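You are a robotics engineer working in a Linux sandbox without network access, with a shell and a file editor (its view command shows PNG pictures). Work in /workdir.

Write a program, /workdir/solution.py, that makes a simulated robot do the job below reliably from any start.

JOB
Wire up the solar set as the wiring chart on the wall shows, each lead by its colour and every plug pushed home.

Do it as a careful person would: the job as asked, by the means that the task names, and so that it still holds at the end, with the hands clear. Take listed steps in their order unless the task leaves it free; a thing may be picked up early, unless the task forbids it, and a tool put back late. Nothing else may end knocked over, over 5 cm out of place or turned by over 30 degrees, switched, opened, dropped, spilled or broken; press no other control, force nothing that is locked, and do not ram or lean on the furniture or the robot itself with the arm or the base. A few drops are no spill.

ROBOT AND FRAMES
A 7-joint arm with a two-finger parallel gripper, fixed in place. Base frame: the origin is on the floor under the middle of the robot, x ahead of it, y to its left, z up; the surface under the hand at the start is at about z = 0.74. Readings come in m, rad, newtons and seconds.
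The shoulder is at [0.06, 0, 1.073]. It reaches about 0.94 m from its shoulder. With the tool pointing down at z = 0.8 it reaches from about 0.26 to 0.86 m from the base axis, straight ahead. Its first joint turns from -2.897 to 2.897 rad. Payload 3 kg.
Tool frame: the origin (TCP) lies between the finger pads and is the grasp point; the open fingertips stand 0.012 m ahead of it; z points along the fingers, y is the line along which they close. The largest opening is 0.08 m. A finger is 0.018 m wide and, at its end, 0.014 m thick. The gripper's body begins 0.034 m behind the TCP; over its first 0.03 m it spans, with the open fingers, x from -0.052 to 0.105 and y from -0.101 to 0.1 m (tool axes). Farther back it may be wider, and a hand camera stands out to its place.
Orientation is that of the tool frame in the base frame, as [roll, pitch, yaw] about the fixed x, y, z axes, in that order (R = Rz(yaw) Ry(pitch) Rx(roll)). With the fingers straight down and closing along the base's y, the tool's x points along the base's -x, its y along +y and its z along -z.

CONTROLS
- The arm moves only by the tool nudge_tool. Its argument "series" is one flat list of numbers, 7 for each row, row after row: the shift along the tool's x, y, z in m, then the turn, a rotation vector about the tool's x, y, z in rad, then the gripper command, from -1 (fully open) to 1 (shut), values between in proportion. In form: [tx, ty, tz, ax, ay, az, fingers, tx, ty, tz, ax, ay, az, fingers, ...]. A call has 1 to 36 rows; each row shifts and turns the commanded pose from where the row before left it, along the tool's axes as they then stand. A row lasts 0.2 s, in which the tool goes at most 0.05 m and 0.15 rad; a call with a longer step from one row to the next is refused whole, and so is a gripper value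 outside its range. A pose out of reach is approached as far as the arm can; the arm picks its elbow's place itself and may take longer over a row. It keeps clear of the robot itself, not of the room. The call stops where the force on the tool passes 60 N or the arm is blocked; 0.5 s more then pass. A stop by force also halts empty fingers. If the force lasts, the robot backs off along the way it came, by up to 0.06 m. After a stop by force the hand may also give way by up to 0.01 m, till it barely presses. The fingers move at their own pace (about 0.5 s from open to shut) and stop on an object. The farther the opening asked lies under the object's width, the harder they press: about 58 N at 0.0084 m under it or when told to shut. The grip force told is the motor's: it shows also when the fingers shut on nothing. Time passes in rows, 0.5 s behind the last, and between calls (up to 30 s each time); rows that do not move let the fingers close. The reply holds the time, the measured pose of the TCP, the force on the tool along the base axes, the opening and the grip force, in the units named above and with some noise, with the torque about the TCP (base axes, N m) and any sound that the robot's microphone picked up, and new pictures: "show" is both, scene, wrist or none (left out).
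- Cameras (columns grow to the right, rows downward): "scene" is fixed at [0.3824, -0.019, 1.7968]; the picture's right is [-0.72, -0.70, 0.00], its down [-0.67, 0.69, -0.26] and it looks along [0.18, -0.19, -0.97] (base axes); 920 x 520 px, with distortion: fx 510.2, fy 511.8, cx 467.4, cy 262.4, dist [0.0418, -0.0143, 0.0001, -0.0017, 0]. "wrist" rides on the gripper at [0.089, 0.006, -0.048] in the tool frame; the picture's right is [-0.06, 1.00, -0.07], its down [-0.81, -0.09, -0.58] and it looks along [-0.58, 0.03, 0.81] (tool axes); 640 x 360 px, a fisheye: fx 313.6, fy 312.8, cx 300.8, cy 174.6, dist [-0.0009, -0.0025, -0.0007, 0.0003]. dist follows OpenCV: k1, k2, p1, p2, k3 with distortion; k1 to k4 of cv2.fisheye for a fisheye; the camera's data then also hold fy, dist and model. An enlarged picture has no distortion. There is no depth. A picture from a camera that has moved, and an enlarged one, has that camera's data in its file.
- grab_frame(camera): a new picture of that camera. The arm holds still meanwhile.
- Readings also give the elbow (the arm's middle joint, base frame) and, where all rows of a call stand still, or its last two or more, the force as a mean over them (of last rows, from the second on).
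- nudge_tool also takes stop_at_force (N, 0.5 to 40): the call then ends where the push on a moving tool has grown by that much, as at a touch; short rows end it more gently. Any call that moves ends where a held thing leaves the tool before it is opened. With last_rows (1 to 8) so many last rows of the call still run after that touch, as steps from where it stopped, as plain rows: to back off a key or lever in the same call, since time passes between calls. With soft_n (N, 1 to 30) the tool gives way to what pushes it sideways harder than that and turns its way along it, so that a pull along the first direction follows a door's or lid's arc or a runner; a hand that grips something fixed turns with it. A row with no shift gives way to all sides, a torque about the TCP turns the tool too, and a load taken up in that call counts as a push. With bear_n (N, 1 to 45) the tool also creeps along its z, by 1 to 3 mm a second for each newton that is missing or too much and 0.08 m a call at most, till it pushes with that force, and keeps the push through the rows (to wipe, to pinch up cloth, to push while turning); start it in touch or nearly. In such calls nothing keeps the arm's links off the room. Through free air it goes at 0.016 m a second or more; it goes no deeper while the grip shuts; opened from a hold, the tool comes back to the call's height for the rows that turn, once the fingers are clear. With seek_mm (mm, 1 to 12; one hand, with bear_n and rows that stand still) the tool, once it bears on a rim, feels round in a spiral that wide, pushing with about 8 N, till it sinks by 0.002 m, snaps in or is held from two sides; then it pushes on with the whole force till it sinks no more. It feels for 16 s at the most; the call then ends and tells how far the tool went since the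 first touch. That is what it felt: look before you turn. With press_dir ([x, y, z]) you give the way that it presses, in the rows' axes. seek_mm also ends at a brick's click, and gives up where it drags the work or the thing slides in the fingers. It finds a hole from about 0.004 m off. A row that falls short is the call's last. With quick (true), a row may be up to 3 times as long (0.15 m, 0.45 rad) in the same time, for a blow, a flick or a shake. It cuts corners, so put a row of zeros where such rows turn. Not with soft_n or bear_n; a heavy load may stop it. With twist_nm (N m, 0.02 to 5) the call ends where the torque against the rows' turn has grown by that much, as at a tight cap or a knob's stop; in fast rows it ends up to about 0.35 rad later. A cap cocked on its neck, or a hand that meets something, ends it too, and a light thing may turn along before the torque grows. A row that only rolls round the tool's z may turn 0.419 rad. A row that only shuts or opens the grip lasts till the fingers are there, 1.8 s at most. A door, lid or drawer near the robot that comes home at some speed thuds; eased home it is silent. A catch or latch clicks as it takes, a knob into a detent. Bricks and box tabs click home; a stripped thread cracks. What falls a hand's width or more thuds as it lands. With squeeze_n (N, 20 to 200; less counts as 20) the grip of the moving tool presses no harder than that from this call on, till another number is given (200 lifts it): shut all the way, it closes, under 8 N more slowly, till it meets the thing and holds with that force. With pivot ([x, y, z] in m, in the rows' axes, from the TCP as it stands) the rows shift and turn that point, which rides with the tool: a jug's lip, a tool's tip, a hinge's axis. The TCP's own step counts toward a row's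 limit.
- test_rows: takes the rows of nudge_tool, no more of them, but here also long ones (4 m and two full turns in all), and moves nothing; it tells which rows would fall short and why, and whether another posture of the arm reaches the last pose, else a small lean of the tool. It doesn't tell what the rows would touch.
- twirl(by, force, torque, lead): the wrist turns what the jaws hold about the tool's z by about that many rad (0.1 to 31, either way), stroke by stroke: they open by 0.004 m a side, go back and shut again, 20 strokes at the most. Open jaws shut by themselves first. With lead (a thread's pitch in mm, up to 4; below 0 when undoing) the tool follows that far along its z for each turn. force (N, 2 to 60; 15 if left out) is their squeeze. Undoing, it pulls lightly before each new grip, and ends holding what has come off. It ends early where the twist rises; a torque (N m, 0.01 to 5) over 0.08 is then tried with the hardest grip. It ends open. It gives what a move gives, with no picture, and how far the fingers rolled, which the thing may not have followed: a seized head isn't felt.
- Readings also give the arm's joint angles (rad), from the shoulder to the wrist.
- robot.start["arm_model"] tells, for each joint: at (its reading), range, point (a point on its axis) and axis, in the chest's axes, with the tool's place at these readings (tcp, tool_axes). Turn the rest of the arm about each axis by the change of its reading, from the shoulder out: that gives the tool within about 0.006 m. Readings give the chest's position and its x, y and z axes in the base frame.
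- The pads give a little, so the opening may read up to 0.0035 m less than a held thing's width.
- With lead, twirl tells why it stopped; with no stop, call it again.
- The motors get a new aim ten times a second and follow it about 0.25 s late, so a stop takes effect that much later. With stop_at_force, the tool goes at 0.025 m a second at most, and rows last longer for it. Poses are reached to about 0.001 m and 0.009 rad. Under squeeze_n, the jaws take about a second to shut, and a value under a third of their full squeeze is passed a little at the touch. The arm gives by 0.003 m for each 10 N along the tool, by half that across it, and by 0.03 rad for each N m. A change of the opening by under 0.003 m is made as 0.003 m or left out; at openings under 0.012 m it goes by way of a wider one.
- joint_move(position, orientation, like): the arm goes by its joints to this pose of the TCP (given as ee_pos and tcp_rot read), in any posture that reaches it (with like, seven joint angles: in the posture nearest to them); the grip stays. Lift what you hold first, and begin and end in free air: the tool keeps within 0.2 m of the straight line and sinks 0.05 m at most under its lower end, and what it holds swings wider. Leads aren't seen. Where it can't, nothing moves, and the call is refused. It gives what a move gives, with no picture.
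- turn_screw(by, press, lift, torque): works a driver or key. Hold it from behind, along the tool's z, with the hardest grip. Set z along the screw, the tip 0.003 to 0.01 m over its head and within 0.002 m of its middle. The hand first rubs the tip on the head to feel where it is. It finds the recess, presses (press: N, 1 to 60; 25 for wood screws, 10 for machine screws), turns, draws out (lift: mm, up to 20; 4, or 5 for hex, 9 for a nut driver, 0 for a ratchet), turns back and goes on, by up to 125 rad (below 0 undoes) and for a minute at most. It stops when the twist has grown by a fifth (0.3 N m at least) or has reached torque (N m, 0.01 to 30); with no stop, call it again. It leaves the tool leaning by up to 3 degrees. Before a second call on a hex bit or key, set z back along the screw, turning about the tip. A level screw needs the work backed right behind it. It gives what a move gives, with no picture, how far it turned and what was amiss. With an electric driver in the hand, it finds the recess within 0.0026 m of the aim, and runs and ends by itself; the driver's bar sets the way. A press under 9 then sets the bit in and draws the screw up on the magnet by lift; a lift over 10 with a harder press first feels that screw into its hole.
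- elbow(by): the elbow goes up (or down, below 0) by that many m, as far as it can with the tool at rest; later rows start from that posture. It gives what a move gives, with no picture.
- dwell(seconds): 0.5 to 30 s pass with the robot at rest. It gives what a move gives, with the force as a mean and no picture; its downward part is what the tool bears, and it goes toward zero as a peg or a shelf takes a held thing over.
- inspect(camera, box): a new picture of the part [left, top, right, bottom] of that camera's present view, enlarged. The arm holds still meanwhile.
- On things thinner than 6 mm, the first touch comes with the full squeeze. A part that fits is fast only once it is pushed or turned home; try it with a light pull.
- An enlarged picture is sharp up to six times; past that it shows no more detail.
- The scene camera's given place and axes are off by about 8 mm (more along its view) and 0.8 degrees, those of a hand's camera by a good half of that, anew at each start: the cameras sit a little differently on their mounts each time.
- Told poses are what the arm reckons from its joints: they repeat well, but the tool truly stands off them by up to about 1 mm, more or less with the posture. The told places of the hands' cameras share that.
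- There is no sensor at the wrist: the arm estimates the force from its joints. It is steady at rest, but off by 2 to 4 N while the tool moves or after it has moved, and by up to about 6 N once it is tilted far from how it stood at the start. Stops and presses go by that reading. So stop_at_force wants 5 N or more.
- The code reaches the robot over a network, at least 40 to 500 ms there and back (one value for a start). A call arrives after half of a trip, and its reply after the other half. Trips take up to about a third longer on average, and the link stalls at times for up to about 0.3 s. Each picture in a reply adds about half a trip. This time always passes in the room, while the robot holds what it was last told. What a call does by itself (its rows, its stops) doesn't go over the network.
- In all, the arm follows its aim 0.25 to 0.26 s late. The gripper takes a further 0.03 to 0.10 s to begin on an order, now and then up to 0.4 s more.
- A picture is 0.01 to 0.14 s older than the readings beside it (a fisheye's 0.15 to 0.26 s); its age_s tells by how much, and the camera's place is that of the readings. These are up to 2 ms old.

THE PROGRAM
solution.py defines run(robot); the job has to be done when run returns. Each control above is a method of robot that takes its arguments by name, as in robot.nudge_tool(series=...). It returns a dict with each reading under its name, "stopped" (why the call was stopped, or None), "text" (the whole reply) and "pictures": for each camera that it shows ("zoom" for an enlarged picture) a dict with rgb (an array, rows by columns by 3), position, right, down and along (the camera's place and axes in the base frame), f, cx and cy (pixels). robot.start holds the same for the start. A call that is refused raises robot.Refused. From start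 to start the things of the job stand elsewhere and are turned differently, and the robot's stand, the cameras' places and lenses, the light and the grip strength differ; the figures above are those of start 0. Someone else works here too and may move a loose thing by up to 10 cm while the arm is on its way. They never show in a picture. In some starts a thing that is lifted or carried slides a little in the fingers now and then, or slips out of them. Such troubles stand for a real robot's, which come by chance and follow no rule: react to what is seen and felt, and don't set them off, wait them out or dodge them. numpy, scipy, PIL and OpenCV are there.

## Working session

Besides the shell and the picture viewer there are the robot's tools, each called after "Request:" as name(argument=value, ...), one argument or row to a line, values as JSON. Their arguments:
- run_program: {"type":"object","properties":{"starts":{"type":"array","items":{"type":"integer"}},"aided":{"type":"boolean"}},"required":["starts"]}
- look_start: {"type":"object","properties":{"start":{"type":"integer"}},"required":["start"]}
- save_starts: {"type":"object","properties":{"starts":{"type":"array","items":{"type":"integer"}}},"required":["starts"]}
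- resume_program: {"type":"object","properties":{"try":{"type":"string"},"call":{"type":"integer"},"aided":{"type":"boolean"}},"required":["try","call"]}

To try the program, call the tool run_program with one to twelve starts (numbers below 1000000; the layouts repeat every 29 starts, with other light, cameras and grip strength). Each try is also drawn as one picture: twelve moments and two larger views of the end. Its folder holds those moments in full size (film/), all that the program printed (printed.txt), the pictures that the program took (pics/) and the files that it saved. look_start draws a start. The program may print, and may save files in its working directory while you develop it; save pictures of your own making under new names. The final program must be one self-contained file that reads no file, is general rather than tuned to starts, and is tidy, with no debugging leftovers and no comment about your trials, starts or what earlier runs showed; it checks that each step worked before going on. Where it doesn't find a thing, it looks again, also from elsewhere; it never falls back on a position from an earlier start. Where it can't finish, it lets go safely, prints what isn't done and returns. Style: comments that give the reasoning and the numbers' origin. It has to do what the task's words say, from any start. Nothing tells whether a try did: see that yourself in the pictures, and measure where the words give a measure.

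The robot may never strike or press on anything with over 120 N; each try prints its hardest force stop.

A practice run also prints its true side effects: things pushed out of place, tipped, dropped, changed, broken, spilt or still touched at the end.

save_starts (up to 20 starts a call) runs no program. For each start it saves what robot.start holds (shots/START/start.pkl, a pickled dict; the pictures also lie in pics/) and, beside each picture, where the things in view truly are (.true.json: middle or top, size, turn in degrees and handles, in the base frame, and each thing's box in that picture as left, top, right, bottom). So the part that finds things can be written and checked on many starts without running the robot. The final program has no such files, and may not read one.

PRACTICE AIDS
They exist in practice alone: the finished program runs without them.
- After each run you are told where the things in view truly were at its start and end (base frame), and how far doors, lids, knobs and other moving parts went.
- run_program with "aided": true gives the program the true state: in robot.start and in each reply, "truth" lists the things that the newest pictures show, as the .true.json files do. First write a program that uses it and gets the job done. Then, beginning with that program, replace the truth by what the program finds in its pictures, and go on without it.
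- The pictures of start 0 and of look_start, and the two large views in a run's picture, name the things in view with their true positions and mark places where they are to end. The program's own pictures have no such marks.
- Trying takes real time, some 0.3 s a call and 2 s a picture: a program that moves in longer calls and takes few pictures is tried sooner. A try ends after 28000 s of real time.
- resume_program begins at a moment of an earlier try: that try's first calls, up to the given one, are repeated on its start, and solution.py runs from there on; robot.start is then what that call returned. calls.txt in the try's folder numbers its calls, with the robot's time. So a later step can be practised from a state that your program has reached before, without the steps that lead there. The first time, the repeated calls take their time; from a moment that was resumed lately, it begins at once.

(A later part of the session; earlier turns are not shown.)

```bash
cd /workdir/dev; cat src/30_bench.py src/40_sight.py src/50_room.py
```

```text
# ---------------------------------------------------------------- the bench

# The set at its nominal size, measured in calibrated wrist pictures. Its eight sockets stand in
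# one line; from the left: panel, lamp, the controller's PANEL, LAMP, FAN and BATTERY, fan, battery.
SOCKET_PITCH = 0.044
SOCKET_Y = np.array([0.33, 0.175, *(SOCKET_PITCH * np.array([1.5, 0.5, -0.5, -1.5])), -0.175, -0.33])
SOCKET_HEIGHT = 0.04
RING_RADIUS = 0.0091  # the white ring round each socket


def spot_bench(view, height):
    """Finds the controller's blue top with the battery's red top beside it in a scene picture.
    Gives a score (2 is a perfect match), the bench frame's origin and its heading."""
    step = 0.005
    x, y = np.meshgrid(np.arange(-1.1, 1.2, step), np.arange(-1.15, 1.15, step))
    tops = view.colours(np.dstack([x, y, np.full_like(x, height + 0.1)]))  # both are 0.1 m tall
    hue, saturation, value = cv2.split(cv2.cvtColor(tops / 255, cv2.COLOR_RGB2HSV))
    blue = np.float32((hue > 185) & (hue < 260) & (saturation > 0.3) & (value > 0.15))
    red = np.float32(((hue > 315) | (hue < 30)) & (saturation > 0.58) & (value > 0.2))
    dx, dy = np.meshgrid(*[np.arange(-26, 27) * step] * 2)
    best = -np.inf, None, None
    for heading in np.arange(-180, 180, 3) * DEG:
        ahead, left = level(heading), level(heading + np.pi / 2)
        deep, wide = dx * ahead[0] + dy * ahead[1], dx * left[0] + dy * left[1]

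        def match(mask, width, depth):
            outside = np.maximum(abs(wide) - width / 2, abs(deep) - depth / 2)
            top = outside < 0
            border = (outside > 0.01) & (outside < 0.035) & (deep > -depth / 2)  # the front may show
            return cv2.filter2D(mask, -1, np.float32(top / top.sum() - border / border.sum()))

        offset = SOCKET_Y[-1] * left / step
        score = match(blue, 0.18, 0.055) + ndimage.shift(match(red, 0.15, 0.065), -offset[1::-1], order=0)
        at = np.unravel_index(score.argmax(), score.shape)
        if score[at] > best[0]:
            best = score[at], np.array([x[at], y[at], height]) - 0.028 * ahead, heading
    return best


def find_rings(view):
    """Where the sight lines to the sockets' rings cross the plane x = 0. Drawn on that plane
    a ring is a true circle, however the camera stands."""
    step, half = 0.001, 13
    y, z = np.meshgrid(np.arange(-0.46, 0.46, step), np.arange(-0.03, 0.11, step))
    grid = np.dstack([0 * y, y, z])
    whiteness = view.colours(grid).min(2)
    distance = np.hypot(*np.meshgrid(*[np.arange(-half, half + 1) * step] * 2))
    radii = RING_RADIUS * np.array([0.78, 0.88, 1.0, 1.12, 1.25])
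    scores = np.array([cv2.matchTemplate(
        whiteness, cv2.GaussianBlur(np.float32((distance > 0.38 * r) & (distance < r)), (0, 0), 0.7),
        cv2.TM_CCOEFF_NORMED) for r in radii])
    best = scores.max(0)
    angles = np.linspace(0, 2 * np.pi, 48, endpoint=False)
    spokes = np.c_[0 * angles, np.cos(angles), np.sin(angles)]
    harmonics = np.c_[np.ones(48), spokes[:, 1:], np.cos(2 * angles), np.sin(2 * angles)]
    rings = []
    for i, j in np.argwhere((best > 0.65) & (best == ndimage.maximum_filter(best, 15))):
        centre, radius = grid[i + half, j + half], radii[scores[:, i, j].argmax()]
        for _ in range(3):
            along = np.linspace(0.7, 1.25, 45) * radius
            fall = -np.gradient(view.colours(centre + spokes[:, None] * along[:, None]).mean(2), axis=1)
            weight = np.maximum(fall - 0.5 * fall.max(1, keepdims=True), 0) + 1e-9
            rim = weight @ along / weight.sum(1)
            fit = np.linalg.lstsq(harmonics, rim, rcond=None)[0]
            radius, centre = fit[0], centre + [0, fit[1], fit[2]]
        # Letters and half-hidden rings are not this round; very slanting views are not exact.
        if np.std(harmonics @ fit - rim) < 0.0003 and unit(centre - view.place)[0] > 0.5:
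            rings.append(centre)
    return np.array(rings).reshape(-1, 3)


def name_rings(view, rings):
    """Tells which socket each ring belongs to: {socket number: ring}. A rough bench frame shifts,
    stretches and tapers the row of rings, so the likeliest such change is searched for."""
    if len(rings) < 4:
        return {}
    rings = rings[abs(rings[:, 2] - np.median(rings[:, 2])) < 0.025]
    aside = rings[:, 1] - view.place[1]
    changes = np.array(list(itertools.product(
        np.arange(-0.06, 0.061, 0.004), np.arange(-0.2, 0.21, 0.02), np.arange(-0.3, 0.31, 0.1))))
    moved = rings[:, 1] + changes @ np.array([aside ** 0, aside, aside ** 2])
    miss = abs(moved[:, :, None] - SOCKET_Y)
    cost = (np.minimum(miss.min(2) / 0.012, 1) ** 2).sum(1) + ((changes / [0.08, 0.4, 0.8]) ** 2).sum(1)
    named = {int(row.argmin()): ring for row, ring in zip(miss[cost.argmin()], rings) if row.min() < 0.012}
    return named if len(named) >= 4 else {}


def adjust(sightings):
    """Solves for the sockets' places and the camera's mounting error together.
    Gives both, and by how much each sight line misses its socket."""
    numbers, places, lines, tools = (np.array(column) for column in zip(*sightings))
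    nominal = np.c_[0 * SOCKET_Y, SOCKET_Y, np.full(8, SOCKET_HEIGHT)].ravel()

    def misses(x):
        to_socket = x[6:].reshape(8, 3)[numbers] - places - tools @ x[:3]
        return np.cross(to_socket, Rotation.from_rotvec(tools @ x[3:6]).apply(lines))

    def residuals(x):
        # Each term is scaled by its spread: a sight line, the mount's shift and turn, the rough frame.
        return np.r_[misses(x).ravel() / 0.0003, x[:3] / 0.008, x[3:6] / 0.008, (x[6:] - nominal) / 0.1]

    x = least_squares(residuals, np.r_[np.zeros(6), nominal], x_scale=0.001, loss="soft_l1").x
    return x[6:].reshape(8, 3), x[:6], np.linalg.norm(misses(x), axis=1)


def survey(hand):
    """Sights the sockets with the hand turned in many ways, which also calibrates its camera.
    Puts the bench frame on them, and gives their places and the set's size against the nominal."""
    # x, y, z, heading, tilt, roll; the hand stays 0.06 m short of the devices, twice the rough frame's error.
    stations = [(-0.18, 0, 0.18, 0, 5, 0), (-0.15, 0.1, 0.17, 30, 0, 0), (-0.13, 0.29, 0.14, 0, 5, 0),
                (-0.15, 0.22, 0.15, -30, 5, 0), (-0.15, 0.05, 0.17, 0, 0, 22), (-0.11, 0, 0.09, 0, 14, 0),
                (-0.15, -0.16, 0.15, 35, 10, 0), (-0.15, -0.12, 0.15, -35, 10, 0),
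                (-0.15, -0.2, 0.15, 0, 15, -22), (-0.1, -0.28, 0.09, 0, 22, 0)]
    sightings = []
    for aside in (0, 0.03, -0.03):  # a second round from elsewhere if the fingers hid too much
        for x, y, z, *angles in stations:
            if hand.move((np.array([x, y + aside, z]), attitude(*np.array(angles) * DEG)), speed=0.15):
                hand.rest()
                view = hand.look()
                keep("survey", view=view, axes=hand.axes)  #DEV
                sightings += [(number, view.place, unit(ring - view.place), hand.axes)
                              for number, ring in name_rings(view, find_rings(view)).items()]
        if len(sightings) < 24:
            continue
        sockets, mount_error, misses = adjust(sightings)
        seen = np.bincount([s[0] for s, miss in zip(sightings, misses) if miss < 0.001], minlength=8)
        trace("survey", seen, len(misses), np.sort(misses)[[len(misses) // 2, -1]] * 1000, mount_error * 1000)  #DEV
        if seen.min() >= 2:
            middle = sockets[2:6].mean(0)
            size = np.linalg.norm(sockets[2] - sockets[5]) / (3 * SOCKET_PITCH)
            origin = middle - size * SOCKET_HEIGHT * UP
            heading = -np.arctan(np.polyfit(sockets[:, 1], sockets[:, 0], 1)[0])
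            hand.mount_error = mount_error
            hand.shift_frame(origin, heading)
            trace("frame change", origin, heading / DEG, "size", size)  #DEV
            return (sockets - origin) @ turn(heading * UP), size
    raise Setback("the sockets were not found")


# ---------------------------------------------------------------- the chart and the leads, by sight

# Range of hue (degrees) and least saturation, once the light's cast is taken out.
HUES = {"yellow": (28, 72, 0.46), "green": (85, 175, 0.26), "red": (-35, 20, 0.38)}
COLOURS = [*HUES, "white"]
DEVICE_SOCKETS, CONTROLLER_SOCKETS = [0, 1, 6, 7], [2, 3, 4, 5]
BENCH_FRONT, BENCH_SIDE = -0.268, 0.465

# A plug at its nominal size: a square body with the pin ahead and a tapering boot behind.
PLUG_WIDTH, PLUG_LENGTH, PIN_LENGTH, BOOT_LENGTH = 0.013, 0.03, 0.008, 0.011
CORD_WIDTH = 0.0045
CORD_STEP = 0.005  # between the points of a traced cord


def colour_masks(relative):
    """Which pixels have each lead's colour, given their ratio to a neutral background."""
    hue, saturation, value = cv2.split(cv2.cvtColor(np.float32(relative), cv2.COLOR_RGB2HSV))
    masks = {colour: ((hue - low) % 360 < high - low) & (saturation * np.minimum(2.2 * value, 1) > least)
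             for colour, (low, high, least) in HUES.items()}
    # White is 1.2 to 1.9 times as bright as the bench. Its edge is cut at a quarter of the contrast,
    # and is sharp, which that of a patch of light is not.
    excess = relative.mean(2) - 1
    bright = (saturation < 0.28) & (excess > np.maximum(0.09, 0.25 * ndimage.maximum_filter(excess, 7)))
    parts, count = ndimage.label(bright)
    rims = parts * ~ndimage.binary_erosion(bright)
    sharpness = ndimage.median(ndimage.morphological_gradient(np.maximum(excess, -0.02), 5), rims, np.arange(count + 1))
    masks["white"] = bright & (sharpness > 0.15)[parts]
    return masks


def chart_wiring(view):
    """The two sockets that the chart joins by each colour, or None if it is not plain to read.
    The chart hangs 0.18 m behind the sockets; its lines are read where they leave the devices'
    boxes and where they enter the controller's."""
    y, z = np.meshgrid(np.arange(-0.2, 0.2, 0.001), np.arange(0.222, 0.32, 0.001))
    sheet = view.colours(np.dstack([np.full_like(y, 0.18), y, z]))
    masks = colour_masks(sheet / (np.median(sheet, (0, 1)) + 1))
    wiring = {colour: [] for colour in COLOURS}
    for sockets, pitch, height in ((DEVICE_SOCKETS, 0.105, 0.3), (CONTROLLER_SOCKETS, 0.064, 0.234)):
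        windows = [(abs(y - column * pitch) < 0.02) & (abs(z - height) < 0.012) for column in (1.5, 0.5, -0.5, -1.5)]
        # A line fills a fifth of its window; the white one is the one that leaves it blank.
        found = [next((c for c in HUES if masks[c][window].mean() > 0.06), "white") for window in windows]
        if len(set(found)) < 4:
            return None
        for colour, socket in zip(found, sockets):
            wiring[colour].append(socket)
    return {colour: sorted(sockets) for colour, sockets in wiring.items()}


def read_chart(hand):
    for place in ((-0.2, 0, 0.42), (-0.15, 0.08, 0.4), (-0.15, -0.08, 0.45)):
        if hand.move((np.array(place), attitude(0, 30 * DEG))):
            hand.rest()
            wiring = chart_wiring(hand.zoom(np.array([[0.18, y, z] for y in (-0.25, 0.25) for z in (0.15, 0.4)])))
            if wiring:
                return wiring
    raise Setback("the wiring chart could not be read")


@dataclass(eq=False)
class End:
    """A loose end of a lead: the middle of its plug's body and where the pin points. If the plug
    is not to be seen, the place is where the lead goes out of sight, and there is no heading."""
    place: np.ndarray
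    heading: float = None
    misfit: float = None


class Plan:
    """Pictures taken from one place, redrawn as a map at the height of a lying plug's axis."""

    def __init__(self, views, size, low, high, step):
        self.size, self.step, self.eye = size, step, views[0].place
        x, y = np.mgrid[low[0]:high[0]:step, low[1]:high[1]:step]
        self.grid = np.dstack([x, y, np.full_like(x, size * PLUG_WIDTH / 2)])
        # The map ends under the sockets' white rings, and short of the frame that shows at the bench's corners.
        far = self.onto_map(np.array([0, 0, size * (SOCKET_HEIGHT - RING_RADIUS) - 0.002]))[0]
        margins = np.array([view.margin(self.grid) for view in views])
        self.seen = (margins.max(0) > 1) & (x < far) & (abs(y) < BENCH_SIDE - np.where(x < BENCH_FRONT + 0.004, 0.025, 0.01))
        bare = self.seen & (x > BENCH_FRONT + 0.005) & (x < -0.008)
        self.relative = np.zeros_like(self.grid)
        for number, view in enumerate(views):
            colours = cv2.GaussianBlur(view.colours(self.grid), (0, 0), 0.0005 / step)
            part, sample = margins.argmax(0) == number, bare & (margins[number] > 1)
            if sample.any():
                self.relative[part] = (colours / self.background(colours, sample))[part]
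        self.masks = {colour: self.seen & ndimage.binary_opening(mask, np.ones((round(0.002 / step),) * 2))
                      for colour, mask in colour_masks(self.relative).items()}

    def background(self, colours, sample):
        """The bench top's own colour, shadows included: the median over 0.06 m, in which leads are few."""
        stride = round(0.004 / self.step)
        tint = colours / (np.median(colours[sample], 0) + 1)
        sample = sample & (tint.min(2) > 0.8 * tint.max(2))
        thinned = np.where(sample[..., None], colours, np.nan)[::stride, ::stride]
        padded = np.pad(thinned, ((7, 7), (7, 7), (0, 0)), constant_values=np.nan)
        windows = np.lib.stride_tricks.sliding_window_view(padded, (15, 15), (0, 1))[::2, ::2]
        known = sample[::2 * stride, ::2 * stride]
        median = np.ones((*known.shape, 3), np.float32)
        median[known] = np.nanmedian(windows[known], (2, 3))
        nearest = ndimage.distance_transform_edt(~known, return_distances=False, return_indices=True)
        return cv2.resize(median[tuple(nearest)], colours.shape[1::-1]) + 0.1

    def onto_map(self, points):
        """Where points at any height appear on the map."""
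        return self.eye + (points - self.eye) * (self.grid[0, 0, 2] - self.eye[2]) / (points[..., 2:] - self.eye[2])

    def read(self, layer, points):
        cells = (self.onto_map(points) - self.grid[0, 0])[..., :2] / self.step
        return ndimage.map_coordinates(layer, np.moveaxis(cells, -1, 0), float, order=0, mode="nearest")

    def socket_colour(self, socket):
        """The colour of the plug that sticks in a socket, or None."""
        body = socket + self.size * np.array([[x, y, 0] for x in np.linspace(-0.024, -0.014, 6)
                                              for y in np.linspace(-0.004, 0.004, 9)])
        top = body + self.size * PLUG_WIDTH / 2 * UP
        return next((colour for colour in COLOURS if self.read(self.masks[colour], top).mean() > 0.7), None)

    def outline(self, colour, points, middle, heading):
        """About how far the points lie outside the outline of a plug and the start of its cord.
        Seen at a slant, the top is drawn away from the camera and the underside towards it."""
        half_width, half_length = self.size * PLUG_WIDTH / 2, self.size * PLUG_LENGTH / 2
        axes = turn(heading * UP)[:2, :2]
        slant = (middle - self.eye[:2]) @ axes / (self.eye[2] - half_width) + 1e-9
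        # The rounded edges cut a fifth off that, and a white plug's flanks are as dim as the bench.
        top, bottom = half_width * np.array([0.8, 0.4 if colour == "white" else -0.8])
        along, across = ((points - middle) @ axes - slant * (top + bottom) / 2).T
        smear, normal = abs(slant) * (top - bottom) / 2, unit(slant[::-1] * [1, -1])
        body = np.max([abs(along) - half_length - smear[0], abs(across) - half_width - smear[1],
                       abs(along * normal[0] + across * normal[1]) - abs(normal) @ [half_length, half_width]], 0)
        radius = np.interp(-along - half_length, [0, self.size * BOOT_LENGTH], [0.65 * half_width, CORD_WIDTH / 2])
        return np.minimum(body, np.maximum(abs(across) - radius * np.hypot(1, slant[1]), along))

    def fit_plug(self, colour, guess):
        """Fits the outline to the colour's mask. Other leads may lie on top, so their pixels don't count."""
        hidden = ~self.seen | np.any([mask for other, mask in self.masks.items() if other != colour], 0)
        fit = np.r_[guess[:2], 0.0]
        for headings in (np.arange(0, 360, 10) * DEG, None):
            near = (np.linalg.norm(self.grid[..., :2] - fit[:2], axis=2) < 0.028) & ~hidden
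            points, mask = self.grid[near][:, :2], self.masks[colour][near]

            def misses(x):
                return 0.5 - 0.5 * np.tanh(self.outline(colour, points, x[:2], x[2]) / self.step) - mask

            if headings is None:
                starts = [fit]
            else:
                heading = min(headings, key=lambda h: np.sum(misses(np.r_[fit[:2], h]) ** 2))
                starts = [np.r_[fit[:2], heading + flip] for flip in (0, np.pi)]
            best = min((least_squares(misses, x, x_scale=[0.001, 0.001, 0.1], max_nfev=25) for x in starts),
                       key=lambda result: result.cost)
            fit = best.x
        misfit = 2 * best.cost * self.step ** 2 / (PLUG_WIDTH * PLUG_LENGTH)
        return End(np.r_[fit[:2], self.grid[0, 0, 2]], wrap(fit[2]), misfit)

    def plugs(self, colour):
        """The plugs of one colour, best fit first: they are where the mask is twice as thick as a cord."""
        thick, count = ndimage.label(ndimage.distance_transform_edt(self.masks[colour]) * self.step > 0.004)
        found = []
        for plug in sorted((self.fit_plug(colour, self.grid[thick == n + 1].mean(0)) for n in range(count)),
                           key=lambda plug: plug.misfit):
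            if plug.misfit < 0.4 and all(np.linalg.norm(plug.place - other.place) > 0.01 for other in found):
                found.append(plug)
        return found

    def sticks_out(self, colour, socket):
        """How far short of home a socket's plug is, by the rear of its body."""
        length = self.size * PLUG_LENGTH
        plug = self.fit_plug(colour, self.onto_map(socket - length / 2 * AHEAD))
        return self.onto_map(socket - length * AHEAD)[0] - (plug.place[0] - length / 2)

    def cord(self, colour, start=None, end=None):
        """The line along a lead. An end that is not given is as far as the lead shows."""
        stride = round(0.002 / self.step)
        points = self.grid[::stride, ::stride][self.masks[colour][::stride, ::stride]]
        if len(points) < 20:
            return None
        tree = cKDTree(points)
        # Hops of up to 0.04 m pass under other leads; their steep price keeps the line on the mask elsewhere.
        hops = tree.sparse_distance_matrix(tree, 0.04, output_type="coo_matrix").tocsr()
        hops.data *= 1 + np.minimum(hops.data / 0.004, 3)
        parts = csgraph.connected_components(hops)[1]
        main = np.flatnonzero(parts == np.bincount(parts).argmax())

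        def farthest(first):
            return main[csgraph.dijkstra(hops, indices=first)[main].argmax()]

        def nearest(point):
            return main[np.linalg.norm(points[main] - point, axis=1).argmin()]

        first = farthest(main[0]) if start is None else nearest(start)
        route = [farthest(first) if end is None else nearest(end)]
        before = csgraph.dijkstra(hops, indices=first, return_predecessors=True)[1]
        while route[-1] != first:
            route.append(before[route[-1]])
        line = np.array([points[near].mean(0) for near in tree.query_ball_point(points[route[::-1]], 0.007)])
        length = np.r_[0, np.linalg.norm(np.diff(line, axis=0), axis=1).cumsum()]
        if length[-1] < 0.03:
            return None
        return np.array([np.interp(np.arange(0, length[-1], CORD_STEP), length, column) for column in line.T]).T


# ---------------------------------------------------------------- room for the hand

def box_points(x, y, z):
    """Points at most 12 mm apart on the faces of a box, given by its three ranges."""
    ticks = [np.linspace(low, high, int(np.ceil(abs(high - low) / 0.012)) + 1) for low, high in (x, y, z)]
    points = np.array(list(itertools.product(*ticks)))
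    return points[((points == points[0]) | (points == points[-1])).any(1)]


OPEN = 0.024  # the opening for all grips: 5 mm to spare on either side of a plug
# The hand in tool axes: fingers, body, the block on its front, camera, flange and wrist.
HULL = np.concatenate([box_points(*box) for box in (
    ((-0.009, 0.009), (-0.026, 0.026), (-0.01, 0.012)), ((-0.01, 0.01), (-0.039, 0.039), (-0.034, -0.012)),
    ((-0.022, 0.022), (-0.104, 0.104), (-0.06, -0.034)), ((-0.03, 0.03), (-0.104, 0.104), (-0.11, -0.06)),
    ((-0.052, -0.03), (-0.018, 0.018), (-0.082, -0.046)), ((0.07, 0.105), (-0.018, 0.018), (-0.085, -0.05)),
    ((-0.044, 0.044), (-0.09, 0.044), (-0.155, -0.11)), ((-0.06, 0.06), (-0.06, 0.06), (-0.3, -0.155)))])

# The devices at their nominal size, as boxes standing on the bench: the sockets that they are
# centred on, then front, back, half width and top.
DEVICES = [([0], 0, 0.04, 0.034, 0.067), ([0], 0.05, 0.17, 0.095, 0.26), ([1], 0, 0.062, 0.031, 0.135),
           ([3, 4], 0, 0.07, 0.094, 0.112), ([6], 0, 0.062, 0.031, 0.067), ([6], 0.004, 0.06, 0.051, 0.175),
           ([7], -0.001, 0.07, 0.078, 0.102)]


class Room:
    """What the hand has to keep clear of, as boxes in the bench frame."""

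    def __init__(self, sockets, size, filled):
        boxes = [([0.16, -1, -1], [1, 1, 1])]  # the wall
        # Other people's things stand on the tables to either side.
        boxes += [([-0.4, BENCH_SIDE + 0.02, -1], [1, 1, 0.32]), ([-0.4, -1, -1], [1, -BENCH_SIDE - 0.015, 0.32])]
        for numbers, *shape in DEVICES:
            front, back, half_width, top = size * np.array(shape)
            y = sockets[numbers, 1].mean()
            boxes.append(([front, y - half_width, -1], [back, y + half_width, top]))
        # A plug in its socket counts with the first centimetre of its cord; the rest gives way.
        boxes += [(sockets[n] - [0.052, 0.007, 1], sockets[n] + [0, 0.007, 0.005]) for n in filled]
        self.low, self.high = np.array(boxes).transpose(1, 0, 2)[:, :, None]

    def clearance(self, place, axes):
        points = place + HULL @ axes.T
        return np.maximum(self.low - points, points - self.high).max(2).min()

    def allows(self, *poses, spare=0.004):
        """Whether the hand stays clear in the poses and on the straight ways between them."""
        for (place, axes), (goal, goal_axes) in zip(poses, poses[1:]):
            spin = turn_vector(axes.T @ goal_axes)
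            count = int(np.linalg.norm(goal - place) / 0.02 + np.linalg.norm(spin) / 0.2) + 1
            for share in np.arange(count) / count:
                if self.clearance(place + share * (goal - place), axes @ turn(share * spin)) < spare:
                    return False
        return self.clearance(*poses[-1]) >= spare
```

```bash
cd /workdir/dev; cat src/60_job.py
```

```text
# ---------------------------------------------------------------- the job

# At this tilt the block on the hand's front stays behind the plug's face and the camera above the bench.
TILT = 28 * DEG
GRIP_BACK = 0.029  # from the plug's face back to the TCP
GRIP_HEIGHT = 0.0165  # of the TCP, with the fingertips 1.5 mm above the bench
CARRY_HEIGHT = 0.08  # a carried plug passes over those in their sockets
TRAVEL_HEIGHT = 0.3  # the hand passes over all devices
LOOK_DOWN = attitude(0, -15 * DEG)  # brings the bench under the camera into its picture
PAD_GIVE = 0.0013  # by this the opening reads less than a held plug's width
SNAG_FORCE = 12  # three times the force estimate's error in motion


def at_height(pose, height):
    return np.r_[pose[0][:2], height], pose[1]


class Job:
    """Looks, does one step and looks again, so that whatever slipped or was moved is seen anew."""

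    def __init__(self, hand):
        self.hand = hand
        self.find_bench()
        self.sockets, self.size = survey(hand)
        self.wiring = read_chart(hand)
        trace("sockets", self.sockets.T * 1000, self.wiring, "frame", hand.origin, hand.frame[:2, 0])  #DEV
        self.home = set()  # sockets whose plug was pushed home and has stayed there
        self.filled = {}  # socket: colour of the plug seen in it
        self.ends = {}  # colour: its loose ends, from left to right
        self.failures = []  # (colour, place) of grips that came to nothing
        self.plan = self.room = None

    def find_bench(self):
        hand = self.hand
        view = hand.view(hand.robot.start["pictures"]["scene"], on_wrist=False)
        hand.go(at_height(hand.aim, max(hand.place[2], 1.14)))  # 0.4 m above the work
        for aside in (0, 0.25, -0.5, 0):  # the arm may hide the bench from the scene camera
            score, origin, heading = spot_bench(view, 0.74)
            if score > 1.2:
                hand.shift_frame(origin, heading)
                return self.withdraw()
            hand.nudge(aside * LEFT)
            view = hand.look("scene")
        raise Setback("the solar set was not found")

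    def withdraw(self, aside=0.0):
        """Takes the empty hand straight up, and on to where it overlooks the bench."""
        hand = self.hand
        if hand.place[2] < 0.12:
            hand.move(at_height(hand.aim, 0.12), speed=0.08)
        if hand.place[2] < TRAVEL_HEIGHT:
            # Close to the shoulder the wrist runs out of bend, unless the hand leans anew as it rises.
            risen = at_height(hand.aim, max(hand.place[2], 0.19))
            tops = [(np.r_[hand.place[:2], 0.34], hand.axes @ turn(lean * DEG * LEFT)) for lean in (0, -20, 20)]
            hand.move(risen, next((top for top in tops if hand.can_follow(risen, top)), tops[0]))
        lookout = np.array([-0.25, aside, 0.42]), LOOK_DOWN
        if not hand.swing_to(*lookout):
            hand.move(lookout, speed=0.1)
        hand.rest()

    # ------------------------------------------------------------ looking

    def overlook(self, aside):
        self.withdraw(aside)
        views = [self.hand.zoom(np.array([[-0.34, y, 0], [0.03, y, 0], [-0.2, y + 0.18, 0], [-0.2, y - 0.18, 0]]))
                 for y in (0.31, 0, -0.31)]
        self.plan = Plan(views, self.size, (-0.35, -BENCH_SIDE), (0.04, BENCH_SIDE), 0.001)
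        self.filled = {n: colour for n, socket in enumerate(self.sockets) if (colour := self.plan.socket_colour(socket))}
        self.home &= set(self.filled)
        self.ends = {colour: self.loose_ends(colour) for colour in COLOURS}
        self.room = Room(self.sockets, self.size, self.filled)
        n = keep("over", views=views, size=self.size, S=self.sockets, home=self.home, failures=self.failures, origin=self.hand.origin, frame=self.hand.frame)  #DEV
        trace(f"\n== k{n} t={self.hand.reading['time_s']:.0f}", "".join((self.filled[i][0].upper() if i in self.home else self.filled[i][0]) if i in self.filled else "." for i in range(8)), "out", [round(float(self.plan.sticks_out(c, self.sockets[i])) * 1000, 1) for i, c in self.filled.items()], " ".join(c[0] + "(%d,%d" % tuple(p.place[:2] * 1000) + (")" if p.heading is None else ",%d,%.2f)" % (p.heading / DEG, p.misfit)) for c, v in self.ends.items() for p in v))  #DEV

    def anchors(self, colour):
        """The middles of a lead's plugs that are in sockets."""
        return [self.sockets[n] - PLUG_LENGTH / 2 * AHEAD for n, seen in self.filled.items() if seen == colour]

    def loose_ends(self, colour):
        fixed = [self.plan.onto_map(anchor) for anchor in self.anchors(colour)]
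        count = len(self.open_sockets(colour))
        if count == 0:
            return []
        ends = [plug for plug in self.plan.plugs(colour)
                if all(np.linalg.norm(plug.place - place) > 0.015 for place in fixed)][:count]
        if len(ends) < count:
            line = self.plan.cord(colour, next(iter(fixed + [end.place for end in ends]), None))
            if line is not None:
                ends += [End(line[-1]), End(line[0])][:count - len(ends)]
        return sorted(ends, key=lambda end: -end.place[1])

    def open_sockets(self, colour):
        return [n for n in self.wiring[colour] if n not in self.filled]

    def close_up(self, spot):
        """A fine map round a spot, from as nearly overhead as the wall allows."""
        hand = self.hand
        shoulder = (hand.kinematics.points[0] - hand.origin) @ hand.frame
        reach = np.array([min(spot[0] + 0.07, -0.08), np.clip(spot[1], -0.33, 0.33)]) - shoulder[:2]
        reach *= min(1, 0.69 / np.linalg.norm(reach))  # farther out the elbow is nearly straight
        hand.go((np.r_[shoulder[:2] + reach, TRAVEL_HEIGHT], attitude(0, -8 * DEG)))
        hand.rest()
        view = hand.zoom(spot + 0.06 * np.array([AHEAD, -AHEAD, LEFT, -LEFT]))
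        keep("close", view=view, size=self.size, spot=spot)  #DEV
        return Plan([view], self.size, spot - 0.06, spot + 0.06, 0.0005)

    # ------------------------------------------------------------ planning

    def failed_at(self, colour, place):
        return sum(c == colour and np.linalg.norm((p - place)[:2]) < 0.015 for c, p in self.failures)

    def fingers_fit(self, plan, colour, pose, spare):
        """Whether the open fingers come down on bare bench, with no other lead between them."""
        place, axes = pose
        tip = np.r_[(place + 0.01 * axes[:, 2])[:2], CORD_WIDTH]
        along, across = np.mgrid[-1:1:13j, -1:1:37j] * np.reshape([0.007 + spare, 0.023 + spare], (2, 1, 1))
        points = tip + along[..., None] * np.cross(axes[:, 1], UP) + across[..., None] * axes[:, 1]
        return not any(plan.read(mask, points[abs(across) > OPEN / 2 + 0.002] if other == colour else points).any()
                       for other, mask in plan.masks.items())

    def grip_on(self, plug):
        place = plug.place + (self.size * PLUG_LENGTH / 2 - GRIP_BACK) * level(plug.heading)
        return at_height((place, attitude(plug.heading, TILT)), GRIP_HEIGHT)

    def home_pose(self, number, roll, back=0.0, above=0.01):
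        """The hand's pose with its plug so far back from home. The TCP is so far above the
        plug's axis, and may be rolled about it, as the pin is round."""
        return self.sockets[number] + above * turn(roll * AHEAD) @ UP - (GRIP_BACK + back) * AHEAD, attitude(0, TILT, roll)

    def roll_for(self, number):
        """The least roll with which the arm can push into a socket."""
        for roll in np.array([0, -12, 12, -24, 24]) * DEG:
            if self.hand.reaches(*self.home_pose(number, roll, -0.02)):
                return roll
        return 0.0

    def route(self, plan, colour, plug, number, spare):
        """Clear poses from the grip on a plug to just before a socket, or None."""
        grip = self.grip_on(plug)
        if not (self.fingers_fit(plan, colour, grip, spare) and self.room.allows(grip, spare=spare)
                and self.hand.reaches(*grip)):
            return None
        roll = self.roll_for(number)
        # On a long way the lead is dragged along, which is done well away from the other plugs.
        far = abs(plug.place[1] - self.sockets[number, 1]) > 0.2
        for back in (0.13, 0.17) if far else (0.05, 0.1, 0.15):
            poses = [grip, at_height(grip, CARRY_HEIGHT), at_height(self.home_pose(number, roll, back), CARRY_HEIGHT),
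                     self.home_pose(number, roll, 0.02)]
            if self.room.allows(*poses, spare=spare):
                return poses
        return None

    def pairings(self, colour):
        """Which ends may go to which sockets now. Left goes to left, and neither end is taken
        past the other, since that would twist the lead into a loop."""
        pairs = list(zip(self.ends[colour], self.open_sockets(colour)))
        if len(pairs) < 2:
            return pairs
        (left, left_socket), (right, right_socket) = pairs
        room = self.sockets[left_socket, 1] - right.place[1], left.place[1] - self.sockets[right_socket, 1]
        return [pair for pair, apart in zip(pairs, room) if apart > 0.07]

    def cost(self, colour, end, number):
        """Leads that lie by their sockets come first, and those that cross over are laid on top.
        A lead that is begun is finished; a socket waits while another plug lies before it."""
        y = self.sockets[number, 1]
        covered = sum(other is not end and abs(other.place[1] - y) < 0.04 and other.place[0] > -0.12
                      for lead in COLOURS for other, _ in self.pairings(lead))
        return (abs(end.place[1] - y) + 0.15 * covered + 0.15 * len(self.ends[colour]) - 0.1 * abs(y)
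                + 0.06 * sum(c == colour for c, _ in self.failures))

    def free_space(self, colour, points):
        """How far the points are from the other leads, up to the 0.04 m that a grip needs."""
        others = np.any([mask for other, mask in self.plan.masks.items() if other != colour], 0)
        return np.minimum(self.plan.read(ndimage.distance_transform_edt(~others), points) * self.plan.step, 0.04)

    def tug_goals(self, colour, end, number, line, index):
        """Where the cord's point of that index had best be drawn: places, each with the way
        that the cord will point from there."""
        goals = np.array([[x, y, line[0, 2]] for x in np.arange(-0.245, -0.09, 0.02) for y in np.arange(-0.36, 0.37, 0.02)])
        spot, length = line[index], CORD_STEP * index
        if end.heading is not None and length < 0.06:  # so short an end is stiff, and turns with the hand
            pointing = np.tile(AHEAD, (len(goals), 1))
            drawn = np.linalg.norm(goals + length * pointing - line[0], axis=1)
        else:  # a longer one trails behind
            pointing = unit(line[0] - goals)
            drawn = np.linalg.norm(line[0] - goals, axis=1) - length
        plugs = goals + length * pointing
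        # The plug should really move, and come to lie free, mid-bench and before its socket.
        merit = (2 * np.minimum(drawn, 0.15 if end.heading is None else 0.04) + 3 * self.free_space(colour, plugs)
                 - 2 * np.maximum(abs(plugs[:, :2] - [-0.15, 0]) - [0.06, 0.33], 0).sum(1) + 0.03 * pointing[:, 0]
                 - 0.5 * np.linalg.norm(goals - spot, axis=1) - 0.5 * abs(goals[:, 1] - self.sockets[number, 1]))
        allowed = drawn > 0.02
        for anchor in self.anchors(colour):
            allowed &= np.linalg.norm(goals - anchor, axis=1) < CORD_STEP * (len(line) - index) - 0.05
        side = 1 if number == self.wiring[colour][0] else -1
        merit -= 2 * np.maximum(0.08 - side * (goals[:, 1] - line[-1, 1]), 0)  # no loop round the other end
        return [(goals[n], np.arctan2(*pointing[n, 1::-1])) for n in np.argsort(-merit) if allowed[n]][:8]

    def tug_route(self, colour, end, number):
        """Poses that draw an end into the open, or None. Its cord is taken as near as there is room."""
        others = [*map(self.plan.onto_map, self.anchors(colour)), *(e.place for e in self.ends[colour] if e is not end)]
        line = self.plan.cord(colour, end.place, next(iter(others), None))
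        for index in range(1, 0 if line is None else len(line) - 3, 2):
            spot = line[index]
            if spot[0] < BENCH_FRONT + 0.004 or self.failed_at(colour, spot):
                continue
            outward = np.arctan2(*(line[max(index - 2, 0)] - line[index + 2])[1::-1])
            for skew, tilt in itertools.product(np.array([0, 180, 25, -25, 205, 155]) * DEG, (10 * DEG, TILT)):
                heading = wrap(outward + skew)
                grip = at_height((spot - 0.004 * level(heading), attitude(heading, tilt)), GRIP_HEIGHT)
                if not (abs(heading) < 125 * DEG and self.fingers_fit(self.plan, colour, grip, 0.004)
                        and self.room.allows(grip, spare=0.007) and self.hand.reaches(*grip)):
                    continue
                for place, pointing in self.tug_goals(colour, end, number, line, index):
                    swing = np.clip(wrap(pointing - outward), -100 * DEG, 100 * DEG)
                    goal = place, attitude(np.clip(heading + swing, -110 * DEG, 110 * DEG), tilt)
                    poses = [grip, at_height(grip, 0.04), at_height(goal, 0.04), at_height(goal, GRIP_HEIGHT)]
                    if self.room.allows(*poses) and self.hand.reaches(*poses[-1]):
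                        trace("tug", colour, "end", line[0, :2].round(3), "index", index, "spot", spot[:2].round(3), "goal", place[:2], (np.array([outward, skew, tilt, swing]) / DEG).round())  #DEV
                        return poses
        return None

    def next_step(self):
        """The best thing to do now: the lead's colour, where it is taken, and the action. Or None."""
        for number, colour in self.filled.items():
            if number not in self.home and self.failed_at(colour, self.sockets[number]) < 3:
                return colour, self.sockets[number], partial(self.press, colour, number)
        options = [(self.cost(colour, end, number) + (0 if direct else 0.1), direct, colour, end, number)
                   for colour in COLOURS for end, number in self.pairings(colour) for direct in (True, False)]
        for _, direct, colour, end, number in sorted(options, key=lambda option: option[0]):
            if not direct:
                if poses := self.tug_route(colour, end, number):
                    return colour, poses[0][0], partial(self.tug, poses)
            elif (end.heading is not None and not self.failed_at(colour, end.place)
                  and self.route(self.plan, colour, end, number, spare=0.005)):
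                return colour, end.place, partial(self.plug_in, colour, end, number)
        return None

    # ------------------------------------------------------------ acting

    def come_down(self, poses):
        """Brings the open hand to just above the first pose, in a posture that gets through all of them."""
        hand = self.hand
        hand.gap = OPEN
        place, axes = poses[0]
        above = [at_height(poses[0], height) for height in (0.24, place[2] + 0.085, place[2] + 0.03)]
        perch = np.array([-0.2, 0.7 * place[1], 0.38]), axes
        for swing in (None, 0, 1, -1):
            if swing is not None:
                trace("swing", swing)  #DEV
                hand.move((perch[0], hand.aim[1]))
                hand.swing_to(*perch, swing)
            if self.room.allows(hand.aim, *above) and hand.can_follow(*above, *poses):
                hand.go(*above[:2], speed=0.15)
                return hand.go(above[2], speed=0.05)
        raise Setback("the arm cannot follow the way")

    def tug(self, poses):
        hand = self.hand
        self.come_down(poses)
        # A cord is thin, so the fingertips feel for the bench before they shut.
        if hand.move(at_height(poses[0], 0.019), speed=0.02, stop_at_force=7):
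            hand.move(at_height(poses[0], 0.009), speed=0.004, stop_at_force=6)
        hand.nudge(0.0008 * UP)
        hand.set_gap(0)
        trace("  tug grip", hand.place, hand.opening)  #DEV
        if hand.opening < 0.0005:
            raise Setback("the cord was missed")
        hand.go(*poses[1:3], stop_at_force=SNAG_FORCE)
        self.let_go()

    def plug_in(self, colour, end, number):
        hand = self.hand
        trace("plug_in", colour, end.place[:2], round(end.heading / DEG), "->", number)  #DEV
        plan = self.close_up(end.place)
        plugs = [plug for plug in plan.plugs(colour) if np.linalg.norm(plug.place - end.place) < 0.025]
        poses = plugs and self.route(plan, colour, plugs[0], number, spare=0.002)
        trace("  close", [((p.place - end.place)[:2].round(4) * 1000, round((p.heading - end.heading) / DEG), round(float(p.misfit), 2)) for p in plugs])  #DEV
        if not poses:
            raise Setback("seen from close by, the plug cannot be taken")
        roll = self.roll_for(number)
        self.come_down([*poses, self.home_pose(number, roll, -0.015)])
        hand.go(poses[0], speed=0.015, stop_at_force=7)
        hand.set_gap(0)
        above = hand.place[2] - (hand.opening + PAD_GIVE) / 2  # a square body is as tall as it is wide
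        trace("  grip", ((hand.place - poses[0][0]) * 1000).round(1), "open", round((hand.opening - self.size * PLUG_WIDTH) * 1000, 1), "roll", round(roll / DEG), hand.reading["joint angles"])  #DEV
        self.check_grip()
        self.held()  #DEV
        hand.go(*poses[1:3], self.home_pose(number, roll, 0.02, above), stop_at_force=SNAG_FORCE)
        self.check_grip()
        hand.settle()
        self.held()  #DEV
        self.insert(colour, number, *self.home_pose(number, roll, 0, above))

    def held(self):  #DEV
        hand = self.hand  #DEV
        keep("held", view=hand.zoom(hand.place + np.array([[0, .025, .015], [0, -.025, -.035]]) @ attitude(0, TILT) @ hand.axes.T), place=hand.place, axes=hand.axes, size=self.size)  #DEV

    def check_grip(self):
        # A body that its cord has rolled onto an edge is up to a fifth wider.
        if not 0.88 < (self.hand.opening + PAD_GIVE) / (self.size * PLUG_WIDTH) < 1.25:
            raise Setback("the fingers do not hold the plug's body")

    def push(self, home, axes):
        """Pushes the held plug ever harder, till it snaps home or gets no farther.
        Gives how far short of home the hand is, once it has eased off."""
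        hand = self.hand
        if hand.heard not in ("", "snap"): trace("  HEARD", hand.heard)  #DEV
        hand.heard = ""
        short = np.inf
        for force in (9, 20, 31, 40, 50):
            # The arm gives by 1 mm for each 2.7 N, and home may be 2 mm farther than reckoned.
            if force <= 40:
                hand.move((home + (0.002 + force / 2700) * AHEAD, axes), speed=0.006, stop_at_force=force)
            else:  # more than a stop can be set to, so the arm's give meters it
                hand.move((home + (force / 2700 - short) * AHEAD, axes), (home - short * AHEAD, axes), speed=0.01)
            before, short = short, home[0] - hand.place[0]
            trace("    push", force, ((hand.place - home) * 1000).round(1), hand.force.round(), hand.heard, bool(hand.reading["stopped"]))  #DEV
            if "snap" in hand.heard or short < -0.003 or before - short < 0.0005:
                break
        return short

    def insert(self, colour, number, home, axes):
        hand = self.hand
        # The socket's mouth takes the pin from 2 mm off, so these aims cover 4 mm all round.
        for offset in (0 * UP, -0.002 * UP, 0.002 * UP, 0.002 * LEFT, -0.002 * LEFT):
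            hand.go((home + offset - (PIN_LENGTH + 0.005) * AHEAD, axes), speed=0.01)
            hand.settle()
            short = self.push(home + offset, axes)
            if "snap" in hand.heard:
                return self.leave_home(number)
            if short < PIN_LENGTH / 2:  # the pin found the hole, so another aim would not help
                break
            hand.nudge(-0.008 * AHEAD, speed=0.01)
        self.take_back(colour, home)

    def press(self, colour, number):
        """Takes hold of a plug that sticks in its socket but is not known to be home, and pushes it."""
        hand = self.hand
        trace("press", number)  #DEV
        home, axes = self.home_pose(number, self.roll_for(number))
        grip = home - np.clip(self.plan.sticks_out(colour, self.sockets[number]), 0, PIN_LENGTH) * AHEAD, axes
        self.come_down([grip, (home + 0.015 * AHEAD, axes)])
        hand.go(grip, speed=0.015, stop_at_force=7)
        hand.settle()
        hand.set_gap(0)
        short = self.push(home, axes)
        if "snap" in hand.heard or abs(short) < 0.0015:
            return self.leave_home(number)
        self.take_back(colour, home)

    def leave_home(self, number):
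        """Takes the push off before the fingers open, so that the hand does not spring forward."""
        hand = self.hand
        hand.move((hand.place, hand.aim[1]), speed=0.02)
        hand.set_gap(OPEN)
        self.home.add(number)

    def take_back(self, colour, home):
        """Brings a plug that will not go home over a free spot. Set down, it lies level for a new grip."""
        hand = self.hand
        hand.move((home - 0.035 * AHEAD, hand.aim[1]), speed=0.01)
        spots = np.array([[x, home[1] + y, 0.05] for x in (-0.11, -0.14, -0.17) for y in (0, 0.03, -0.03)])
        spot = spots[self.free_space(colour, spots * [1, 1, 0] + 0.01 * AHEAD).argmax()]
        hand.move((spot, attitude(0, TILT)), stop_at_force=SNAG_FORCE)
        raise Setback("the plug did not go home")

    def let_go(self):
        """Sets down whatever is held."""
        hand = self.hand
        if hand.gap == 0 and hand.opening > 0.0005:
            while not self.room.allows(at_height(hand.aim, GRIP_HEIGHT), spare=0) and hand.place[0] > -0.2:
                if not hand.nudge(-0.02 * AHEAD, stop_at_force=SNAG_FORCE):
                    break
            hand.move(at_height(hand.aim, GRIP_HEIGHT), speed=0.02, stop_at_force=6)
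        hand.set_gap(OPEN)

    def work(self):
        idle = 0
        for _ in range(26):
            self.overlook(aside=(0, 0.15, -0.15)[idle % 3])
            if len(self.home) == len(self.sockets):
                return
            step = self.next_step()
            idle = 0 if step else idle + 1
            if idle == 3:
                return
            if step:
                colour, place, action = step
                try:
                    action()
                except Setback as setback:
                    trace("  SETBACK", setback, self.hand.place, self.hand.force, self.hand.opening)  #DEV
                    self.failures.append((colour, place))
                    self.let_go()
                if self.hand.heard not in ("", "snap"): trace("  HEARD", self.hand.heard); self.hand.heard = ""  #DEV
        self.overlook(0)


def run(robot):
    job = Job(Hand(robot))
    job.work()
    print("home", len(job.home), "fails", len(job.failures))
```

```bash
cd /workdir/dev; python summ.py 015; cat seq.py summ.py t6.py rep.py build.sh; ls /workdir/runs | tail -30
```

```text
0 t=558 YWYWGRGR [-1.3, -2.2, 0.1, -0.9, -0.2, -0.0, -0.2, -0.4] 
      y2'9 Ty y0'20 r7'20 Tr r5'20 w1'20 Tw w3'20 Tg g6'20 Tg g4'20
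8 t=584 YWYWGRGR [-0.6, -0.4, 0.4, 2.1, 0.2, -0.5, -0.9, -0.4] 
      r7'20 r5'20 y0'20 y2'20 Tg g6'20 g4'31 Tw Tw w3'20 w1'20
11 t=940 YWYWGRGR [-0.3, 3.2, 1.7, 4.2, -0.4, 0.4, -0.4, -0.8] 
      r7'20 Tr r5'31 y2'31 Ty y0'20 Tg Tg{snapthud} Tg Tg g4'31 Tg Tw g6'31 Tw<k44 the cord was missed> Tw Tw Tw w3'31 Tw Tw w1'31
15 t=904 Y.Y.GRGR [-0.2, 0.7, 0.6, 0.1, -1.0, 0.1] 
      y0'31 y2<k15  along as the tool got> Ty y2'31 Tr r7'31 r5'31 Tg Tg g6'31 Tg g4'40 Tw<k42  along as the tool got>(STOP k42) Tw<k43 the cord was missed> Tw<k44  along as the tool got>(STOP k44)(STOP k44) Tg<k45 the cord was missed> P0' P2' P4'<k48 e plug did not go home>{pop} P5'<k49 e plug did not go home>{pop} P6' P7' g4'40 Tr r5'31 Tw
16 t=1109 YWYWGRGR [0.7, 4.3, 0.7, 4.4, 0.5, 1.8, 0.6, 0.6] 
      r5'31 y2'40 y0'40 Tr r7'<k24 e plug did not go home> r7'''''<k28 e plug did not go home> Tr r7'<k33 e plug did not go home> Tr Tr r7'31 w1'40 Tw w3'40 Tg g6'40 Tg Tg g4'31
18 t=674 YWYWGRGR [0.4, 1.7, -0.6, 2.4, 2.3, 0.2, -0.5, -0.3] 
      r7'<k11 e plug did not go home> r7'31 y0'31 Tr r5'40 Ty Ty Ty Ty y2'40 g6'31 Tw w1'31 w3'31 g4'31
23 t=542 YWYW.R.R [-0.3, -1.5, -0.7, 0.0, 0.1, -0.9] 
      r5'20 Tr r7'20 Ty y0'20 Ty y2'20 w1'20(OOR) Tw w3<k35  along as the tool got> Tw w3'20 Tg
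25 t=596 YWYWGRGR [0.1, -2.2, -0.8, -0.7, -1.2, -0.7, -1.5, -0.8] 
      Tr r7'20 Tr r5'9 Ty y0'9 Ty y2'9 g6'9 g4'20 Tw Tw w3'20 Tw w1'9
28 t=618 Y.Y.GRGR [-0.3, 1.0, 0.2, 0.8, -0.3, 0.1] 
      y0'20 y2'20 r7'31 Tr Tr r5'20 Tg(STOP k29)<k29 s now the measured one> Tw Tw Tw P6'<k33 e plug did not go home> Tg g4'20 Tg g6'20
from util import *
m=load_src()
def mosaic(k,step=0.0022):
    x,y=np.meshgrid(np.arange(0.08,-0.35,-step),np.arange(0.5,-0.5,-step),indexing='ij')
    g=np.dstack([x,y,0*x+0.006])
    for v in k['views']: v.rgb=cv2.GaussianBlur(v.rgb,(0,0),step/0.002)
    c=np.array([v.colours(g) for v in k['views']]); w=np.array([v.margin(g) for v in k['views']])
    for i in range(len(c)): c[i]*=135/np.median(c[i][(w[i]>0)&(x<0)&(x>-.26)&(abs(y)<.45)],0)
    return np.take_along_axis(c,w.argmax(0)[None,...,None],0)[0]
if __name__=='__main__':
    ims=[]
    for r in sys.argv[1:]:
        r,*sl=r.split(':'); sl=slice(*[int(x) if x else None for x in sl]) if sl else slice(None)
        for f in sorted(glob.glob(f'../runs/{r}/k*_over.pkl'))[sl]:
            ims.append(label(mosaic(loadk(m,f)),f.split('/')[2][9:]+' '+os.path.basename(f)[:4]))
    show(ims,4)
import sys,glob,re
for d in sorted(glob.glob(f'/workdir/runs/{sys.argv[1]}*'),key=lambda d:int(d.split('start')[1])):
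    try: L=open(d+'/trace.txt').read().split('\n')
    except: print(d,'no trace'); continue
    o=[];last='';k=''
    for l in L:
        if l.startswith('=='): last=l; k=l.split()[1]
        elif l.startswith('plug_in'): o.append(l.split()[1][0]+l.split()[-1])
        elif l.startswith('tug'): o.append('T'+l.split()[1][0])
        elif l.startswith('press'): o.append('P'+l.split()[1])
        elif l.startswith('    push'):
            if l.split()[1]=='9': o[-1]+="'"
            if 'snap' in l: o[-1]+=l.split()[1]
        elif 'SETBACK' in l: o[-1]+='<'+k+' '+l.split('[')[0][10:].strip()[-22:]+'>'
        elif 'HEARD' in l: o[-1]+='{'+l[8:]+'}'
        elif l.startswith('move:') and o: o[-1]+='(OOR)' if 'reach' in l else '(STOP '+k+')'
        elif l.startswith('swing'): o[-1]+='~'
    print(d.split('start')[1],' '.join(last.split()[2:4]),last[last.find('['):last.find(']')+1],'\n     ',' '.join(o))
from util import *
import time,types
m=load_src(); print(len(m.HULL))
def mkjob(k,s):
    st=pickle.load(open(f'../shots/{s%29}/start.pkl','rb'))
    h=m.Hand(types.SimpleNamespace(start=st)); h.origin,h.frame=k['origin'],k['frame']
    j=object.__new__(m.Job); j.hand=h; j.sockets=k['S']; j.size=k['size']; j.wiring={'yellow': [0, 2], 'green': [4, 6], 'red': [5, 7], 'white': [1, 3]}
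    j.home=k.get('home',set()); j.failures=k.get('failures',[]); j.withdraw=lambda a:0
    it=iter(k['views']); h.zoom=lambda p:next(it)
    j.overlook(0); return j
if __name__=='__main__':
  for s in (11,15,16,18,25,28):
    j=mkjob(loadk(m,f'../runs/008_start{s}/k011_over.pkl'),s)
    t=time.time(); print(j.next_step()[:2],time.time()-t, [round(j.roll_for(n)/m.DEG) for n in range(8)])
    print([(c[0],n,p.heading is not None and bool(j.route(j.plan,c,p,n,.005))) for c in m.COLOURS for p,n in j.pairings(c)])
class F:
    def __init__(s,f): s.f='/workdir/dev/src/'+f; s.s=open(s.f).read()
    def __enter__(s): return s
    def __exit__(s,t,*a):
        if t is None: open(s.f,'w').write(s.s)
    def rep(s,a,b):
        assert s.s.count(a)==1,(s.s.count(a),a)
        s.s=s.s.replace(a,b)
    def cut(s,a,b,new):
        assert s.s.count(a)==1,(s.s.count(a),a)
        i=s.s.index(a); j=s.s.index(b,i) if b else len(s.s); s.s=s.s[:i]+new+s.s[j:]
cd /workdir/dev && cat src/*.py > ../solution.py && python3 -m py_compile ../solution.py && wc -l ../solution.py
004_start0
005_start0
006_start0
007_start0
008_start11
008_start15
008_start16
008_start18
008_start25
008_start28
009_start0
010_start0
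010_start11
010_start15
010_start16
010_start18
010_start28
011_start16
012_start16
013_start0
014_start16
015_start0
015_start11
015_start15
015_start16
015_start18
015_start23
015_start25
015_start28
015_start8
```

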